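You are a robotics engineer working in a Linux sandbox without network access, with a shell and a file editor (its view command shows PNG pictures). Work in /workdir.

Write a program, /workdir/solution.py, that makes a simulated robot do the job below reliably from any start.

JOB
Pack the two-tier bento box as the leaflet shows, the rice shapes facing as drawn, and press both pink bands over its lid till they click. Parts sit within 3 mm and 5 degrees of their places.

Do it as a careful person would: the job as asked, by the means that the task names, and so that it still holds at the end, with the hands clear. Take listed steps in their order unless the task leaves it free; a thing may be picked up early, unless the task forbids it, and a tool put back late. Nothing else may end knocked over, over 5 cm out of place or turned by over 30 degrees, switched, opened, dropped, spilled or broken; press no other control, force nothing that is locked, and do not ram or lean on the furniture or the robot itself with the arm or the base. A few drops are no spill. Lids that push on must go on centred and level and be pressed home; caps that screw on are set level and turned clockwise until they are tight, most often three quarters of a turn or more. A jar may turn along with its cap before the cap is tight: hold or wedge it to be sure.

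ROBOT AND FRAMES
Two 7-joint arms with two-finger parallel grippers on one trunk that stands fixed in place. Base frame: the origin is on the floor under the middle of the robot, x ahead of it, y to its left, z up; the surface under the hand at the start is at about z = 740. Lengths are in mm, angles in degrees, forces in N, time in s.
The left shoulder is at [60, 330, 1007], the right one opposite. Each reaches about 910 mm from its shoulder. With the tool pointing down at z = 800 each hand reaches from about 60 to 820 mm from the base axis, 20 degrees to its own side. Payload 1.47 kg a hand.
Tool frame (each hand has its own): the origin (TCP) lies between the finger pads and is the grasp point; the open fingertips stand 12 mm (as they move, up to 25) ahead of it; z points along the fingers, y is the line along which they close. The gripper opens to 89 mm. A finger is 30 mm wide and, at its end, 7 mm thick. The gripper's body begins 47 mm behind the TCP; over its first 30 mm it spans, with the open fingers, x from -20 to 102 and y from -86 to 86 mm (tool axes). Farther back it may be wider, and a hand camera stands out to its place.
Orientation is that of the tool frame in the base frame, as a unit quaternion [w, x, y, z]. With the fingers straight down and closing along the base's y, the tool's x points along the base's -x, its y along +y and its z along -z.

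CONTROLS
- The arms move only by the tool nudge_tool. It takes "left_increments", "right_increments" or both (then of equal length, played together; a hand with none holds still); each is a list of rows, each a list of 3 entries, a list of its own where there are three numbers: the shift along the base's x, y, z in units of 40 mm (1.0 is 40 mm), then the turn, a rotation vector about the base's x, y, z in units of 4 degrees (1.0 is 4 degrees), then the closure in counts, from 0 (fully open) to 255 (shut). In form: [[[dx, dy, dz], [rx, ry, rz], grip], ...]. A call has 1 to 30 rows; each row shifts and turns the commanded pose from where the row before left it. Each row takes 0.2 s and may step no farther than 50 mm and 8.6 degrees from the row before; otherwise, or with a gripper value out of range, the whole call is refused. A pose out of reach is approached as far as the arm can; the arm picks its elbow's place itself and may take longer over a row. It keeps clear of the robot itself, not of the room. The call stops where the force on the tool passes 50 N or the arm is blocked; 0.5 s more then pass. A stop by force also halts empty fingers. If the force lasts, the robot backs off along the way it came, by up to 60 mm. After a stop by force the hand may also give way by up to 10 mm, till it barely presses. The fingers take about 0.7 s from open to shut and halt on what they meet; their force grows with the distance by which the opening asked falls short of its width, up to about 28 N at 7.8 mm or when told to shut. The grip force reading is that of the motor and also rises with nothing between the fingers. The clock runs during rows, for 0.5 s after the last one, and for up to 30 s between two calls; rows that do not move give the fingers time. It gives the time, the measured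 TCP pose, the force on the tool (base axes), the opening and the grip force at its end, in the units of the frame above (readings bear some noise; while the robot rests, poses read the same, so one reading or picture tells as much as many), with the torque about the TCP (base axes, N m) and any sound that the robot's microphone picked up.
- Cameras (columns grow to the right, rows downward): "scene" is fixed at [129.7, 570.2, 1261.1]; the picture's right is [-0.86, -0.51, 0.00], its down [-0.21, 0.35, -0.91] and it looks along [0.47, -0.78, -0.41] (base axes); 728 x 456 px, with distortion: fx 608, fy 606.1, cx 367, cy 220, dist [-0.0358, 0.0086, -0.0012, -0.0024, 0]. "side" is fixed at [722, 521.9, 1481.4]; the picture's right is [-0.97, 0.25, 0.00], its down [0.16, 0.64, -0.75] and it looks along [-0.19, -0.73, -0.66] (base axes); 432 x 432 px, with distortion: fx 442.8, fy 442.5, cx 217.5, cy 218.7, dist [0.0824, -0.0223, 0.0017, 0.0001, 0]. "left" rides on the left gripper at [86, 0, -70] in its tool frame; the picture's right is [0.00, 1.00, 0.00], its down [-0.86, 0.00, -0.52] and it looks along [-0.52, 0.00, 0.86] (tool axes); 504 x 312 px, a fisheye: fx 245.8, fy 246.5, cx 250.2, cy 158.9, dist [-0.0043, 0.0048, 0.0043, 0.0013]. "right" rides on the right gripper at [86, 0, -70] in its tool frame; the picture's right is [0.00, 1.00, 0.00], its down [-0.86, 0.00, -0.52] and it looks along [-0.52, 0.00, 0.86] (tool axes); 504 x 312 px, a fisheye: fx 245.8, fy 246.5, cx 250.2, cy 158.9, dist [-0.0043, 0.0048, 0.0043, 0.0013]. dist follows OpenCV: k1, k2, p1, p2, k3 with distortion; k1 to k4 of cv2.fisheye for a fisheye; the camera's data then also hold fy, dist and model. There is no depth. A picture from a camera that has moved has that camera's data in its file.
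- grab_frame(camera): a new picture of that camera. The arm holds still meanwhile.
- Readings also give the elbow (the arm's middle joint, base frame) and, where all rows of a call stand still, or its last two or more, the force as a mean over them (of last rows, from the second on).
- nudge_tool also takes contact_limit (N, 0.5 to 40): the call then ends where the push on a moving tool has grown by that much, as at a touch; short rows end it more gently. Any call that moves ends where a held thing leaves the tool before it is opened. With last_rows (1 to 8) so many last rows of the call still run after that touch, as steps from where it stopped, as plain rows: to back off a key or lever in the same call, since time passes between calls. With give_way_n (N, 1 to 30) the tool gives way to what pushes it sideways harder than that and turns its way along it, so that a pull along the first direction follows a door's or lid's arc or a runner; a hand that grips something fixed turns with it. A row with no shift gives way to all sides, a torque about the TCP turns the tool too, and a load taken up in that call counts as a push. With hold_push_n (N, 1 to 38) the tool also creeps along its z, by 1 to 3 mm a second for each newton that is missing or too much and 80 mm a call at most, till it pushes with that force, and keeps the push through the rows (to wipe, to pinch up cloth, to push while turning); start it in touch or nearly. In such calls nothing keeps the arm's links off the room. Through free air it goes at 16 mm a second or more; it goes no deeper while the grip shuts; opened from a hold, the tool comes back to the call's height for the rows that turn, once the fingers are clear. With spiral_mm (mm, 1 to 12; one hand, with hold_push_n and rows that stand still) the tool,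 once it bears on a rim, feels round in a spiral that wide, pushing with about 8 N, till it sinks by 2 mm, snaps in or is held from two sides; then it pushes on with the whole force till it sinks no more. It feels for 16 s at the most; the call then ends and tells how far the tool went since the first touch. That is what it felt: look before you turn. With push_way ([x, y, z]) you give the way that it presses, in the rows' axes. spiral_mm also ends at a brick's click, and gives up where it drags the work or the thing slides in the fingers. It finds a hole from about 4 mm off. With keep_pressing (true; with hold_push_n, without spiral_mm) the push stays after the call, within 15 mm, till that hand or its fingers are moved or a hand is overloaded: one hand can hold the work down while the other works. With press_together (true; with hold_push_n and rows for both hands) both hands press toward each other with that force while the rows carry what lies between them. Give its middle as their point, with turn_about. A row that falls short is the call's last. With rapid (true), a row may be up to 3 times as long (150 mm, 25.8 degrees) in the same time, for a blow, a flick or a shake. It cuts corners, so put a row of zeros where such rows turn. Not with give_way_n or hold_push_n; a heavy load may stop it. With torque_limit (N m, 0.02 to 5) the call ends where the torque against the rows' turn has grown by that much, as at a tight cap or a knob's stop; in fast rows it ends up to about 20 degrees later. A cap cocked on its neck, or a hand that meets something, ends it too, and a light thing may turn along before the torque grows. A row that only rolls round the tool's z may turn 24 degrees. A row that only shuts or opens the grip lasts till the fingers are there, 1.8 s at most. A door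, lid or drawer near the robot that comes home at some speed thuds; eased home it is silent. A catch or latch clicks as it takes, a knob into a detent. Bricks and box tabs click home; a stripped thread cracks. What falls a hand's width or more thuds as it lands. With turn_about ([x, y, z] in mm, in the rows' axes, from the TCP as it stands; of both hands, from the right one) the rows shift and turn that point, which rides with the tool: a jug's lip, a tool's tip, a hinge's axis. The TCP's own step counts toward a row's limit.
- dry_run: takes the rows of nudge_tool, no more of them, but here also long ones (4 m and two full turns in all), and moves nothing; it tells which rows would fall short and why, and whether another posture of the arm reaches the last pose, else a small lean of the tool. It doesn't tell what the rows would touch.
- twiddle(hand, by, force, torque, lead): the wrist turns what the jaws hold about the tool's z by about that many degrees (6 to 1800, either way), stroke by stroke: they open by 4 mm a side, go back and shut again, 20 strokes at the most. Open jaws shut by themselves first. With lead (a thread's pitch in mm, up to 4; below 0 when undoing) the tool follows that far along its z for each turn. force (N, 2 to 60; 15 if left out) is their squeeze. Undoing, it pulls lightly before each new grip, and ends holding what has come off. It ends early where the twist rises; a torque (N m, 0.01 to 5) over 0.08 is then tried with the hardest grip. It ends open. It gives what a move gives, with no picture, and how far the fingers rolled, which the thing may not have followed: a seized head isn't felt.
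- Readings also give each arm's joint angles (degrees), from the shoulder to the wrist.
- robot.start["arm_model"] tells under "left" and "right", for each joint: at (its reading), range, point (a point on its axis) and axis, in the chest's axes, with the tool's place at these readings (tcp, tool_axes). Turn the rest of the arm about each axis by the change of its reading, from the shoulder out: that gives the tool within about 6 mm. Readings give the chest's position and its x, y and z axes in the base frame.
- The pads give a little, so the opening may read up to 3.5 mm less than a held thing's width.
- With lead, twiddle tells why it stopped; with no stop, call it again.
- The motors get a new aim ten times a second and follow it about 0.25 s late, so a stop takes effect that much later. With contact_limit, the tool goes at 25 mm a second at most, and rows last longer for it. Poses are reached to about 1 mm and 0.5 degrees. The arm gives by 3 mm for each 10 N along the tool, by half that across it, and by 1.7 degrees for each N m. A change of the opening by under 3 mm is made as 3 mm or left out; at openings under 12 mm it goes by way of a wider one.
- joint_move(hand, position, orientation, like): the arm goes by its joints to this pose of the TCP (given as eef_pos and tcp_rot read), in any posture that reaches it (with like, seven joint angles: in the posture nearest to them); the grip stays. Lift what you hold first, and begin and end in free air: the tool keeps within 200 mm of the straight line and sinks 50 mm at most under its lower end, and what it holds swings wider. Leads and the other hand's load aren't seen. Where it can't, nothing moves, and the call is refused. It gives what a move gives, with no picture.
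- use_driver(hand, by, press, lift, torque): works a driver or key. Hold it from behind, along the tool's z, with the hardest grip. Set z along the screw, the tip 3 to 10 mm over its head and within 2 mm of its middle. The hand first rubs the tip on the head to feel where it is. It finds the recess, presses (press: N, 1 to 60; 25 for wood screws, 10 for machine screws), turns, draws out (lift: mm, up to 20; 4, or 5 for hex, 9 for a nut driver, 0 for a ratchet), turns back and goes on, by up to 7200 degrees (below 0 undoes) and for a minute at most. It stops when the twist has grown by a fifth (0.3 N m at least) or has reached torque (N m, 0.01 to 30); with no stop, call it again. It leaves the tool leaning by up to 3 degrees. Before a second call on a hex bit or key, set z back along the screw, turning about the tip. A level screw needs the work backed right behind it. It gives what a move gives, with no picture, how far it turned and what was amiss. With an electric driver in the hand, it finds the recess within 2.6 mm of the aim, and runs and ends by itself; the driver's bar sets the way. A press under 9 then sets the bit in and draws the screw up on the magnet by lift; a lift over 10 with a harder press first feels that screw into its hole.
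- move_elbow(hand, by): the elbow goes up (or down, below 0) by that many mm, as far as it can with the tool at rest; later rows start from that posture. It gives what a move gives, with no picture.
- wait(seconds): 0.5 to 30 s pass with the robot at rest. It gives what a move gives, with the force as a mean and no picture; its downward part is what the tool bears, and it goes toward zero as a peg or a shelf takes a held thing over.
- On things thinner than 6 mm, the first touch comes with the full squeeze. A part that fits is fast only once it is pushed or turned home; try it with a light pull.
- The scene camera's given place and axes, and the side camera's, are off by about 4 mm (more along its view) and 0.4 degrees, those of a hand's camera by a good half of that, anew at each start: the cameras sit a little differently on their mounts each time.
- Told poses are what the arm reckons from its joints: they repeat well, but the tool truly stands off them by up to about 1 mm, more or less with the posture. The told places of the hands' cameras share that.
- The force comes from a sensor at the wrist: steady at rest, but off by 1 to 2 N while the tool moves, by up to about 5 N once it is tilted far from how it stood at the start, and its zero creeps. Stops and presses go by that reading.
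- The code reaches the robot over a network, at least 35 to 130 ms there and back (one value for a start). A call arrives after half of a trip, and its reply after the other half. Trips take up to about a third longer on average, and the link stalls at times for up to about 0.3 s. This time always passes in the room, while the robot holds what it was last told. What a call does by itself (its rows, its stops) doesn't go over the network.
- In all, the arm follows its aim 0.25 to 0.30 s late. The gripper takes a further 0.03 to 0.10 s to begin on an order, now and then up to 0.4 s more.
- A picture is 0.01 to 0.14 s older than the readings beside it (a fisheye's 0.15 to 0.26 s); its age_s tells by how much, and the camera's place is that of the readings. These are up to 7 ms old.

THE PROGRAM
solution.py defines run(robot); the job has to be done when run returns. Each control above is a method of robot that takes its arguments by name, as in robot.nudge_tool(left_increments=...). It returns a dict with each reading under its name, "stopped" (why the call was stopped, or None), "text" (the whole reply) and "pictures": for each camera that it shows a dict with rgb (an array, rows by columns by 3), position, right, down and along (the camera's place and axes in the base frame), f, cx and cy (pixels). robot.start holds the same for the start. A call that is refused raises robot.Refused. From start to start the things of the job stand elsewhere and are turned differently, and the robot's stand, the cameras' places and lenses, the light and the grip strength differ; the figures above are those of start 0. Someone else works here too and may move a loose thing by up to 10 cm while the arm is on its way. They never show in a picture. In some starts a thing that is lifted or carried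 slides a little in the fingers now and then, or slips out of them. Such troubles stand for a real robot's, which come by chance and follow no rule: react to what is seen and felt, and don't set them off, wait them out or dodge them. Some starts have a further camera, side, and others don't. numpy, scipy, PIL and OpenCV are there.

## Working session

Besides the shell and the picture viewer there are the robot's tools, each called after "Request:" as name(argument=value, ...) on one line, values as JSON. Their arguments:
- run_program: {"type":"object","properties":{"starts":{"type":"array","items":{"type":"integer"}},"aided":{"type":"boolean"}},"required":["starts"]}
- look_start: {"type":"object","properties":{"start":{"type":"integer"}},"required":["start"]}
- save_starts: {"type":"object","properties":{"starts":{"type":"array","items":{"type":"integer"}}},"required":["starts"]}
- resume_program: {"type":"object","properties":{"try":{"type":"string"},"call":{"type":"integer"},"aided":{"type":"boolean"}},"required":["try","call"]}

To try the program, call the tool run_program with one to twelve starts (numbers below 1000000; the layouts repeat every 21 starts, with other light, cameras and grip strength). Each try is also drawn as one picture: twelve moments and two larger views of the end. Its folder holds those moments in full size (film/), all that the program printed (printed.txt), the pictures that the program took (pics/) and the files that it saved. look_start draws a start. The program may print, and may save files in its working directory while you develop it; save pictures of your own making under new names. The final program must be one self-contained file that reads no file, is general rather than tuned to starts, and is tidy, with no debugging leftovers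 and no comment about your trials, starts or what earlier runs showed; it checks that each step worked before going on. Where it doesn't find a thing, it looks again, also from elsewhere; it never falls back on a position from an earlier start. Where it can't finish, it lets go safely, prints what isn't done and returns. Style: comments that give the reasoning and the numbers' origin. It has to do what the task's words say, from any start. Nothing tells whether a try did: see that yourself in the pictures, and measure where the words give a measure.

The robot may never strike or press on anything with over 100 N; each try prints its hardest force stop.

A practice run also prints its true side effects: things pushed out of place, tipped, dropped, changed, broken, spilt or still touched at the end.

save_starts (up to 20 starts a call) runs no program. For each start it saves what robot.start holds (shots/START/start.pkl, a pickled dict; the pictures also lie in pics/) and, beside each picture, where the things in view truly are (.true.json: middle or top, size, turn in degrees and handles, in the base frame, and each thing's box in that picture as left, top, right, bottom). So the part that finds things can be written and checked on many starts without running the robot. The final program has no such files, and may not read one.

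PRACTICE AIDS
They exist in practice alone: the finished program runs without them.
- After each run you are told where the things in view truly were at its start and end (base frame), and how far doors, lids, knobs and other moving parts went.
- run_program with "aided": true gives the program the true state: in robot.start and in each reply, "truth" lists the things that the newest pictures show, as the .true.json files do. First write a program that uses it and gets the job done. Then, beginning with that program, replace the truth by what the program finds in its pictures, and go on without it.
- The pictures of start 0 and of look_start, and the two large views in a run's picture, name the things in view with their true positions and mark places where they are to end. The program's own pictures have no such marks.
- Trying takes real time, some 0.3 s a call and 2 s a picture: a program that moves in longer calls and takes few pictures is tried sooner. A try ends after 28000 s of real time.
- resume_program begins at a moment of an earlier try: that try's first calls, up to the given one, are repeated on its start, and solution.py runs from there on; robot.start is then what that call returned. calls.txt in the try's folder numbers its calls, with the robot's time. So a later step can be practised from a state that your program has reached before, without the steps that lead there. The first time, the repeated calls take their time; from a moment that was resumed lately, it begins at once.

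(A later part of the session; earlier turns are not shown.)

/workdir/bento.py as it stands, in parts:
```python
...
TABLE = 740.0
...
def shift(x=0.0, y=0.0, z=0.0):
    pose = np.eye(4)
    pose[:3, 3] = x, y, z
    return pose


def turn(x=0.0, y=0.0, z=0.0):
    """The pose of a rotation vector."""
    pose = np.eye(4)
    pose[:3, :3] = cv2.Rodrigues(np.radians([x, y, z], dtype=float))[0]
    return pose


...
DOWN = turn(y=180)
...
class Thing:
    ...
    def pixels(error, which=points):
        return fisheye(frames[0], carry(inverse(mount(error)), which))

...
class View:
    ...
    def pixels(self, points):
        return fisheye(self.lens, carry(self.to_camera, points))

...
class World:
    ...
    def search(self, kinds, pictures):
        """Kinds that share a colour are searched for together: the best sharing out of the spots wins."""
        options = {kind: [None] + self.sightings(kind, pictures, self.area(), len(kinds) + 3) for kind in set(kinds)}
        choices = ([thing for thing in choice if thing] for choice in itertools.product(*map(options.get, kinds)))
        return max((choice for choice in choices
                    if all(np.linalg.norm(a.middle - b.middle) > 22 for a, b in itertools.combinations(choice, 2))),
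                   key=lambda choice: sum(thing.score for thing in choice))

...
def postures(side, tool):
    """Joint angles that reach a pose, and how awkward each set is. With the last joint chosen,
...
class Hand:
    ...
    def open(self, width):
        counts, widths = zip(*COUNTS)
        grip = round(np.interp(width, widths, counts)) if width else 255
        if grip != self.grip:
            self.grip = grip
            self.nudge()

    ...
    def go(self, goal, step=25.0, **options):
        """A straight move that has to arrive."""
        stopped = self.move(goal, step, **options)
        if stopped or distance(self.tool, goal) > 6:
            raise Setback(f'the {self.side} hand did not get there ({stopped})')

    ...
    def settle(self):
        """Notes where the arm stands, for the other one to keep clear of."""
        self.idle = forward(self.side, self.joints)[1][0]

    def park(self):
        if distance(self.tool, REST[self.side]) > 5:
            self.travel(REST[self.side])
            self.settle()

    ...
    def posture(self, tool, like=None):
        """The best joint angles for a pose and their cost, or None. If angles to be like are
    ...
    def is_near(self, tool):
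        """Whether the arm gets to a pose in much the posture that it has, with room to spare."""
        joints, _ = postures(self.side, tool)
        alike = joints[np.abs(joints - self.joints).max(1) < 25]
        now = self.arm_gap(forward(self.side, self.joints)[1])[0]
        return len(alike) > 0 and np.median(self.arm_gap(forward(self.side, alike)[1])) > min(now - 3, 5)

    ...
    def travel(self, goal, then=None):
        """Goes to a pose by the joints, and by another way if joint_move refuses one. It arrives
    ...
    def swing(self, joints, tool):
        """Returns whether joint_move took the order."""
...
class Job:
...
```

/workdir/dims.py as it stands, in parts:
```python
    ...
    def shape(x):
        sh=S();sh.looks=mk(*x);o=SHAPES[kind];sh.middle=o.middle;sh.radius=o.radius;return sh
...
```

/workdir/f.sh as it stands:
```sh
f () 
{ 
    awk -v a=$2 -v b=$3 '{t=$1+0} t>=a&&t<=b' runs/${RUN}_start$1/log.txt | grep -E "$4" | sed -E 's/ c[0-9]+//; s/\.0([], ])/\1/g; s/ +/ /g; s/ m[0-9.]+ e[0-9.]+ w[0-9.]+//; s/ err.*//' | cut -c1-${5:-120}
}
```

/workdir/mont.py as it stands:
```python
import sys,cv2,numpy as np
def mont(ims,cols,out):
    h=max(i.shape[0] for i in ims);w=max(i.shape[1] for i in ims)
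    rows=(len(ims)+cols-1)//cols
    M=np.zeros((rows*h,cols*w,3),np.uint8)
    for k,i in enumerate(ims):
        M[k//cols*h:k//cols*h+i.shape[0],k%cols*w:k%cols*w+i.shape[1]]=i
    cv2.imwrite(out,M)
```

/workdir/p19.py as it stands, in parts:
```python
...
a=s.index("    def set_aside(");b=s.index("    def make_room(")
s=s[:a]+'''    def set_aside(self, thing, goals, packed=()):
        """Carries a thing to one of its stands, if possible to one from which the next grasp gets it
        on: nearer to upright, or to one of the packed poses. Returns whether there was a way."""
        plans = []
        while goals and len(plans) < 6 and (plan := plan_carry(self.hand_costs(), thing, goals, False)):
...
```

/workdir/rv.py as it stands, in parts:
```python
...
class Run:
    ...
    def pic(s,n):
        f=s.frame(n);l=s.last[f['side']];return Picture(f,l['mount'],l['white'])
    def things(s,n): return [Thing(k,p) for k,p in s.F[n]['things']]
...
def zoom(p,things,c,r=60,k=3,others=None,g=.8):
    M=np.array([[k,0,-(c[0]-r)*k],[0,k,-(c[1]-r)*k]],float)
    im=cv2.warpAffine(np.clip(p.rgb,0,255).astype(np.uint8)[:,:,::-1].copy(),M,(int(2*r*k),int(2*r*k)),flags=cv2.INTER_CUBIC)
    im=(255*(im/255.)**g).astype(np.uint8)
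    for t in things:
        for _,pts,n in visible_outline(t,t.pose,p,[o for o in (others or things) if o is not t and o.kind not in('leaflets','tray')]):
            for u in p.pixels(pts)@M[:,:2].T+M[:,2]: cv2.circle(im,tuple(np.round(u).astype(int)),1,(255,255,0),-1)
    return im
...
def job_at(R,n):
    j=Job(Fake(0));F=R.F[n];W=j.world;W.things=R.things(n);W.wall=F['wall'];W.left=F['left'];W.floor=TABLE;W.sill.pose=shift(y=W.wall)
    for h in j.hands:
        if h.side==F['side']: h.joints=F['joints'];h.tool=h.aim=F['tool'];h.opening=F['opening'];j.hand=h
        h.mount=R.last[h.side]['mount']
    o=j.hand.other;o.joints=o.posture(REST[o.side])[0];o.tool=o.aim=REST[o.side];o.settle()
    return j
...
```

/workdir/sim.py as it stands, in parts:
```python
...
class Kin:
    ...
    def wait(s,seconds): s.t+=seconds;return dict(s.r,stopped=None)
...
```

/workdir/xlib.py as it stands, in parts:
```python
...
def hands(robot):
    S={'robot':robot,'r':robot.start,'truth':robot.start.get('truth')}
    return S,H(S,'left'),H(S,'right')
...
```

```bash
cd /workdir; RUN=041; . ./f.sh; f 48 555 600 . 140; f 48 735 800 "release|toma|\.\.|grip" 150;  f 48 1140 1200 "RESULT|DRAG|\.\." 150; python rv.py 041_48 1 3 128 133 140 >/dev/null; python - <<'E'
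from rv import *
R=Run('041_48');ims=[]
for n in (92,126,129,131,137):
    p=R.pic(n);T=R.things(n);t=[t for t in T if t.kind=='tomato'][0]
    ims.append(zoom(p,[],p.pixels(t.middle),r=55,k=2.4))
mont(ims,5,'v/a.png')
E
```

```text
555s p68 locate cup 456,-381.2,740 y0 t0 m0.55 | true [455, -381, 750] y-47 t0
555s p68 take right 453.6,-372.5,781.7 y105 t49 [14. 21.5 24. 14. ]
560s p69 hover 456,-381.2,740 y0 t0 | true [455, -381, 750] y-47 t0
562s p69 grip 23.7 0 [ 1. -2.5 -0.9]
578s p70 stack 338.7,-39.3,779 y-89.8 t0 | true [340, -39, 804] y-90 t0
578s p70 load 24.1 0 | true [361, 19, 799] y18 t0
583s p70 .. nudge_tool stopped in row 12 (right hand): touch [([325.8, 18.2, 836.8], [-0.3, 1.1, 1.3])]
583s p70 release 316.6,18,795.6 y-104.6 t0.2 [-0.3 1.1 1.3] 0.1
585s p70 weak 14 15.2 0.0
590s p71 stack 339.3,-38.3,779 y-89.8 t0 | true [340, -38, 804] y-90 t0
594s p72 stack 340.1,-38,779 y-89.7 t0 | true [340, -38, 804] y-90 t0
599s p73 stack 339.8,-38.8,779 y-89.5 t0 | true [340, -38, 804] y-90 t0
599s p73 RESULT cup None -0,-0,0 y0 t0 true [ 0.2 43. ] y108 t0 z789.0
599s p73 SETBACK the cup is not in its place
739s p88 release 360,18.1,793.9 y105 t0.2 [ 0.3 -0.2 -0.4] 2.5
747s p89 == tomato (-56.7, -21.5, 11.5)
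754s p91 locate tomato 592.1,-467.6,740 y-0 t0 m0.55 | true [592, -468, 752] y47 t106
754s p91 ASIDE tomato
766s p92 grip 25.5 4.9 [ 0.4 -0.4 -0.6]
775s p92 release 400.3,-318,740.2 y30 t0.2 [ 0.7 -0.8 -0.8] 5.0
787s p94 locate tomato 400.5,-318.4,740 y30 t0 m0.66 | true [400, -318, 752] y76 t106
796s p95 grip 23.3 5 [ 0.2 -0.1 -0.2]
1142s p136 .. nudge_tool stopped in row 5 (right hand): touch [([318.6, 23.3, 841.8], [0, 0, 0.5])]
1166s p139 RESULT tomato [3.4 0. ] -3.4,0.3,0 y-0 t0 mo0.37 true [-4.3 0.4] y-73 t106 z786.0
1166s p139 DRAG tomato
1172s p139 .. nudge_tool stopped in row 5 (right hand): touch [([318.6, 24, 842], [0.2, -0.1, 0.9])]
1180s p140 RESULT tomato [0.5 0. ] 0.5,-0,-0 y0 t0 mo0.33 true [-1.2 0.2] y-73 t106 z786.0
1183s p141 RESULT roll [1.4 0. ] -0.8,-1.1,0 y0 t0 true [-1. -0.5] y212 t0 z789.0
1186s p142 RESULT roll [0.9 0. ] -0.9,0,0 y0 t0 true [-1. 0.5] y201 t0 z789.0
1189s p143 RESULT fish cake [0.6 0. ] -0.6,-0,0 y0 t0 
```

View /workdir/v/a.png

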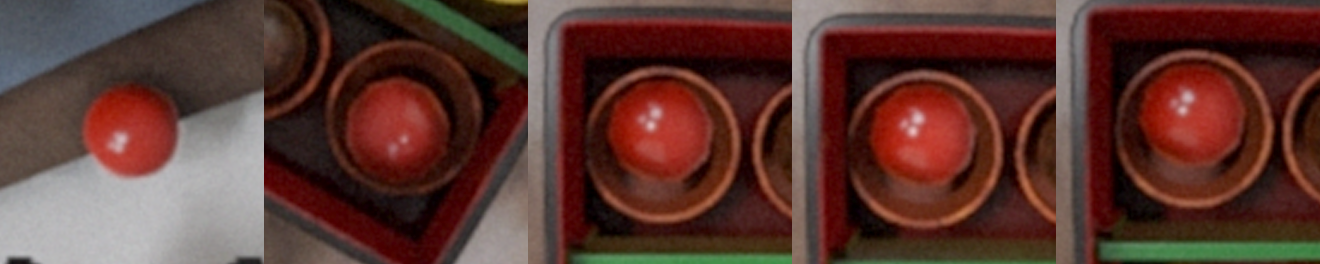

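```bash
cd /workdir; cat > cb.py <<'E'
import glob,re,sys
for f in sorted(sum((glob.glob(f'runs/{r}_*/log.txt') for r in sys.argv[1:]),[])):
    S={'B':[],'F':[]};k=None
    for l in open(f):
        if m:=re.search(r'== ([a-z ]+) \(\S+ (\S+),',l): k=('B' if float(m[2])>0 else 'F') if m[1] in('cup','meatball','tomato') else None
        if k and (m:=re.search(r'RESULT (\w)\w+ \[.*?\] ([-\d.]+),([-\d.]+).* t(\d+) z',l)): S[k].append(f"{m[1]}{m[2]},{m[3]}"+('*' if int(m[4])>20 else ''))
        if k and 'DRAG' in l: S[k].append('D')
        if k and 'touch' in l: S[k].append('T')
    if S['F']: print(f.split('start')[1][:-8],*S['B'],'|',*S['F'])
E
python cb.py 040 041 | sed 's/-0\.0/0/g;s/0\./\./g'
```

```text
40 c.1,.3 m.7,0 c1.0,.5 m1.2,.5 | c1.3,.3 t.0,-.2 c1.8,.3 t.7,-.2
41 c.6,.5 m.2,.0 c1.3,.6 m1.2,.5 | c.5,.5 T t-.3,.3 c1.1,.1 t.2,.3
42 c-.2,.9 T m.8,-1.9 c1.1,.4 m.5,-2.0 | c1.1,-.9 t-1.0,-.2 c1.7,-.3 t-.8,-.5
43 c.8,-.1 m.7,.7* c2.0,.4 m.7,.5* | c-.1,-.7 t-.2,.0 c1.1,-.7 t-.2,.0
44 c0,-1.0 m2.4,2.0* D T m1.5,1.8* D T m1.5,2.0* D T m.4,1.6* c-.5,-.8 m1.1,.6* | c.1,-.1 t-1.0,.0 c1.5,-1.4 t-.7,-.5
45 c.4,-.8 m1.5,.0 c.8,-.2 m1.0,.5 | c.4,-.2 t.5,.5 c.9,-.2 t.5,.3
46 c-.1,-.2 m-.1,-1.6 c.4,-.6 m-.4,-1.1 | c.9,-1.0 t.7,1.0 c2.4,-1.0 D c1.0,.2 t-.9,1.9
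47 c1.0,.5 m.5,-1.6 c1.4,.4 m.2,-1.6 | c.5,-1.1 t-.5,.8 c1.1,-1.0 t-.3,.8
16 c.5,-1.3 m2.0,-.9 c.9,-1.0 m1.4,-1.0 | c.8,.6 t.0,-.5 c1.1,.5 t-.2,-.8
22 c.3,-.6 m2.0,1.8* D T m.8,1.5* c1.8,.4 m.8,1.4* | c1.3,-.4 t.2,-.5 c2.8,-.5 D c1.9,-.1 t-.8,-.2
30 c.9,-.3 m.8,-1.0 c1.9,-1.0 m1.0,-1.0 | c-.3,.2 t.2,.7 c-.2,.4 t.5,.5
48 c.2,-.1 m.5,.5 c1.5,.3 m.7,.2 | T c1.4,-.6 t0,-.5* c3.6,-.5 D T c.7,-.4 t-2.9,-.2* D T t-2.9,.3* D T t-3.4,.3* D T t.5,0*
50 c.1,.1 m.5,-1.0 c.7,-.1 m1.0,-.5 | c-.5,-1.1 t-.5,-.8 c.3,-.9 t-.3,-.5
52 c.5,.4 m.8,.2 c1.1,.7 m.5,.5 | c.7,-1.2 t.7,-.5 c1.4,-.5 t-.3,-.5
9 c.3,.1 | c.6,-.3
```

```bash
cd /workdir; cat > t22.py <<'E'
from rv import *
R=Run('041_52');j=job_at(R,141);h=j.hand;print(h.joints,h.tool[:3,3],j.world.wall)
for z in (0,20,40,60,80,110):
    t=shift(z=z)@h.tool;q,c=postures(h.side,t);print(z,len(q),h.posture(t),h.is_near(t))
print(R.F[135]['joints'],R.F[135]['tool'][:3,3])
E
OMP_NUM_THREADS=1 python t22.py; RUN=041; . ./f.sh; f 16 1335 1560 . 190 | head -20;  f 16 2250 2370 . 150 | head; f 9 680 700 . 190
```

```text
[ 49.5   2.3   2.9 121.8  -0.2  56.1  53.6] [344.6  39.4 922.9] -496.0
0 27 (array([ 38.4,   2.4,  14.1, 121.8,  -0.8,  56.2,  54. ]), np.float64(0.10097700725177253)) True
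20 27 (array([ 21.6,   1.2,  31. , 119.8,  -0.7,  59.4,  54. ]), np.float64(0.15123546479234767)) False
40 25 (array([-32.7,  -1.1,  84.7, 117.7,   1.2,  62.7,  52.5]), np.float64(0.3501810780634626)) False
60 26 (array([  3.3,  -1.5,  48.7, 115.4,   1.2,  65.9,  52.5]), np.float64(0.22748959095004262)) False
80 25 (array([ 73.9,  -1.8, -21.2, 112.8,  -0.7,  69.1,  54. ]), np.float64(0.1293430922264555)) True
110 24 (array([ 69. ,  -2.4, -16.2, 108.6,  -0.7,  73.9,  54. ]), np.float64(0.11142289112668025)) True
[ 42.4  -1.9   9.9 113.4   0.4  68.4  52.4] [ 343.6   39.8 1001. ]
1342s p159 hover 497.3,-159.5,739.7 y69.5 t0 
1344s p159 grip 22.1 27.5 [0.8 0.8 0.4]
1348s p159 .. joint_move stopped (right hand): the held thing left the tool; the commanded pose is now the measured one thud [([421.9, -136.2, 1000.6], [1, 1, -0.1])]
1348s p159 SETBACK the right arm stopped on its way (stopped (right hand): the
1350s p159 load 0 22.4 
1351s p159 SETBACK the band has slipped out
1353s p159 == band (55.3, 0, -74)
1545s p193 SETBACK the band is not to be seen
1548s p193 == band (55.3, 0, -74)
2366s p331 locate band 346.4,52.2,758.1 y-111.5 t89.1 m0.16 
2366s p331 ASIDE band
2366s p331 ROOM band
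2366s p331 SETBACK no hand can take the band
685s p80 hover 462.2,-380.1,739.8 y-0 t0 | true [462, -379, 752] y-111 t0
688s p80 grip 23.1 2.6 [-0.5 0.4 1.7]
694s p80 .. joint_move stopped (right hand): the held thing left the tool; the commanded pose is now the measured one thud [([363.4, 8.4, 899.4], [-4.9, 4.2, 0.4])]
694s p80 SETBACK the right arm stopped on its way (stopped (right hand): the
696s p80 load 22.1 0 | true [462, -379, 752] y-111 t0
698s p80 SETBACK the meatball has slipped out
700s p80 == meatball (-56.7, 21.5, 11.5)
```

```bash
cd /workdir; python - <<'E'
import cv2
im=cv2.imread('runs/041_start16/film.png');print(im.shape)
h=im.shape[0];cv2.imwrite('v/a.png',cv2.resize(im[int(h*.6):],None,fx=.75,fy=.75,interpolation=cv2.INTER_AREA))
E
```

```text
(1000, 1280, 3)
```

View /workdir/v/a.png

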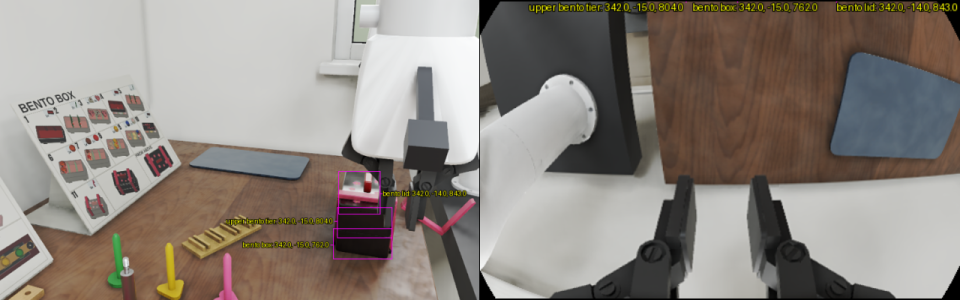

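```bash
cd /workdir; cp bento.py solution.py; cat >> solution.py <<'E'

def run(robot):
    j=Job(robot);h=j.hands[1];j.world.floor=TABLE+140
    h.go(shift(y=max(-300-h.tool[1,3],0))@h.aim);h.settle();j.hands[0].park()
    g=shift(450,-250,1000)@DOWN;h.travel(g);t=robot.wait(seconds=.5)['time_s'];out=[]
    for d in [5,10,20,30,45,60,100,200]:
        for p in shift(y=d)@g,g:
            h.swing(h.posture(p,h.joints)[0],p);u=robot.wait(seconds=.5)['time_s'];out.append(f'{d}:{u-t:.2f}');t=u
    for d in [10,30,60,120]:
        for p in g@turn(z=d),g:
            h.swing(h.posture(p,h.joints)[0],p);u=robot.wait(seconds=.5)['time_s'];out.append(f'r{d}:{u-t:.2f}');t=u
    u=robot.wait(seconds=.5)['time_s'];print(*out,'wait',u-t)
E
```

```text
(no output)
```

Request:
run_program(starts=[0], aided=true)

```text
start 0: the program ran to its end; ended at 80 s after 56 calls; force stops 0; side effects: none; picture: runs/042_start0/film.png
truly, at the start (base frame, mm): bento box middle [670.0, -225.0, 763.0], turned -90.0 degrees; upper bento tier middle [762.0, 23.0, 766.0], turned 99.0 degrees; bento lid middle [794.0, -211.0, 760.0], turned -90.0 degrees; green divider middle [504.0, 0.0, 764.0], turned -82.0 degrees; green divider middle [509.0, -39.0, 764.0], turned -82.0 degrees; green divider middle [515.0, -79.0, 764.0], turned -82.0 degrees; green divider middle [520.0, -119.0, 764.0], turned -82.0 degrees; heart onigiri middle [647.0, -405.0, 762.0], turned 13.0 degrees; heart onigiri middle [379.0, -505.0, 753.0], turned -75.0 degrees; triangle onigiri middle [527.0, -314.0, 753.0], turned -70.0 degrees; orange food cup middle [371.0, -341.0, 750.0], turned 97.0 degrees; omelette roll middle [649.0, -483.0, 762.0], turned -76.0 degrees; orange food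 cup middle [752.0, -361.0, 759.0], turned -114.0 degrees; omelette roll middle [536.0, -462.0, 762.0], turned -120.0 degrees; cherry tomato middle [447.0, -453.0, 752.0], turned -81.0 degrees; meatball middle [743.0, -566.0, 752.0], turned -60.0 degrees
truly, at the end (base frame, mm): bento box middle [670.0, -225.0, 763.0], turned -90.0 degrees; upper bento tier middle [762.0, 23.0, 766.0], turned 99.0 degrees; bento lid middle [794.0, -211.0, 760.0], turned -90.0 degrees; green divider middle [504.0, 0.0, 764.0], turned -82.0 degrees; green divider middle [509.0, -39.0, 764.0], turned -82.0 degrees; green divider middle [515.0, -79.0, 764.0], turned -82.0 degrees; green divider middle [520.0, -119.0, 764.0], turned -82.0 degrees; heart onigiri middle [647.0, -405.0, 762.0], turned 13.0 degrees; heart onigiri middle [379.0, -505.0, 753.0], turned -75.0 degrees; triangle onigiri middle [527.0, -314.0, 753.0], turned -70.0 degrees; orange food cup middle [371.0, -341.0, 750.0], turned 97.0 degrees; omelette roll middle [649.0, -483.0, 762.0], turned -76.0 degrees; orange food cup middle [752.0, -361.0, 759.0], turned -114.0 degrees; omelette roll middle [536.0, -462.0, 762.0], turned -120.0 degrees; cherry tomato middle [447.0, -453.0, 752.0], turned -81.0 degrees; meatball middle [743.0, -566.0, 752.0], turned -60.0 degrees
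5:2.10 5:2.00 10:2.20 10:2.10 20:2.10 20:2.10 30:2.10 30:2.10 45:2.10 45:2.10 60:2.20 60:2.10 100:2.20 100:3.00 200:3.00 200:2.50 r10:3.00 r10:2.20 r30:2.60 r30:2.50 r60:2.90 r60:3.20 r120:4.00 r120:4.00 wait 1.0999999999999943
```

```bash
cd /workdir; cat > st.py <<'E'
# first and re-check placement errors per step
import glob,re,sys,numpy as np,collections
np.set_printoptions(precision=1,suppress=True)
A=collections.defaultdict(list);B=collections.defaultdict(list);T=collections.defaultdict(list)
for f in sorted(sum((glob.glob(f'runs/{r}_*/log.txt') for r in sys.argv[1:]),[])):
    S=collections.defaultdict(list)
    for l in open(f):
        if m:=re.search(r'== (.*)',l): k=m[1]
        if m:=re.search(r'RESULT [a-z ]+ \[.*?\] ([-\d.]+),([-\d.]+),\S+ y(\S+)',l):
            S[k].append([float(x) for x in m.groups()])
            if t:=re.search(r'true \[\s*(\S+)\s+(\S+)\s*\]',l): T[k].append(np.array(t.groups(),float)-S[k][-1][:2])
    for k,v in S.items(): A[k].append(v[0]);B[k].append(v[-1])
for k in A:
    a,b=np.array(A[k]),np.array(B[k]);t=np.array([x for x in T[k] if abs(x).max()<5])
    if 'tier' not in k and 'lid' not in k: print(k[:22].ljust(22),len(a),'first',np.median(a,0),a.std(0),'last',b.mean(0),'max',np.hypot(*b.T[:2]).max().round(1),'true-own',t.mean(0) if len(t) else '')
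E
python st.py 040 041
```

```text
divider (-28.3, 0, 4)  16 first [0.  0.2 0. ] [0.1 0.9 0.1] last [-0.   0.1  0. ] max 1.5 true-own [-0.1 -0. ]
divider (28.3, 0, 4)   16 first [0.  0.4 0. ] [0.1 0.8 0.2] last [0.  0.3 0. ] max 1.4 true-own [ 0.1 -0.2]
heart (-57, 0, 4)      16 first [ 0.2 -0.5 -0.1] [0.3 0.4 0.5] last [ 0.1 -0.5  0. ] max 1.4 true-own [-0.2  0.2]
triangle (0, 0, 4)     16 first [-0.6  0.4 -0.1] [0.6 0.3 0.4] last [-0.5  0.4 -0.1] max 1.5 true-own [-0.   0.1]
heart (57, 0, 4)       15 first [-0.3 -0.7  0.1] [0.4 0.3 0.3] last [-0.4 -0.5  0. ] max 1.5 true-own [0.3 0.4]
divider (-28.3, 0, 10) 15 first [0.  0.2 0. ] [0.1 0.6 0.2] last [-0.1  0.1 -0. ] max 1.4 true-own [0. 0.]
divider (28.3, 0, 10)  15 first [0.  0.4 0. ] [0.2 0.5 0.1] last [-0.   0.5 -0. ] max 1.2 true-own [ 0.1 -0.4]
cup (-57, 21.5, 10)    15 first [ 0.3 -0.1  0. ] [0.3 0.6 0. ] last [1. 0. 0.] max 2.1 true-own [-0.3  0. ]
cup (-57, -21.5, 10)   15 first [ 0.6 -0.4  0. ] [0.6 0.6 0. ] last [ 1.1 -0.3  0. ] max 2.1 true-own [-0.3  0.2]
meatball (-56.7, 21.5, 14 first [0.8 0.  0. ] [0.7 1.2 0. ] last [ 0.8 -0.2  0. ] max 2.1 true-own [-0.5 -0. ]
tomato (-56.7, -21.5,  14 first [ 0.  -0.1  0. ] [0.5 0.5 0. ] last [-0.1  0.   0. ] max 2.1 true-own [-0.5  0. ]
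roll (0, 21.5, 10)     14 first [-0.4 -0.6  0. ] [0.4 0.6 0. ] last [-0.2 -0.5  0. ] max 1.4 true-own [-0.   0.4]
roll (0, -21.5, 10)    14 first [0.3 0.1 0. ] [0.5 0.6 0. ] last [ 0.3 -0.1  0. ] max 1.6 true-own [-0.1 -0.2]
fish cake (57, -21, 10 14 first [-0.2  1.1  0. ] [0.7 0.8 0. ] last [-0.4  0.7  0. ] max 2.2 true-own 
pot (57, 21, 10)       14 first [ 0.1 -0.3  0. ] [0.6 1.9 0. ] last [ 0.  -0.2  0. ] max 2.0 true-own 
band (-55.3, 0, -74)   14 first [ 0.1 -1.4 -0.1] [0.4 0.7 0.5] last [-0.1 -1.3  0. ] max 2.4 true-own 
band (55.3, 0, -74)    12 first [ 1.3 -0.9 -0.2] [0.5 0.5 0.3] last [ 1.4 -1.  -0.2] max 2.8 true-own 
```

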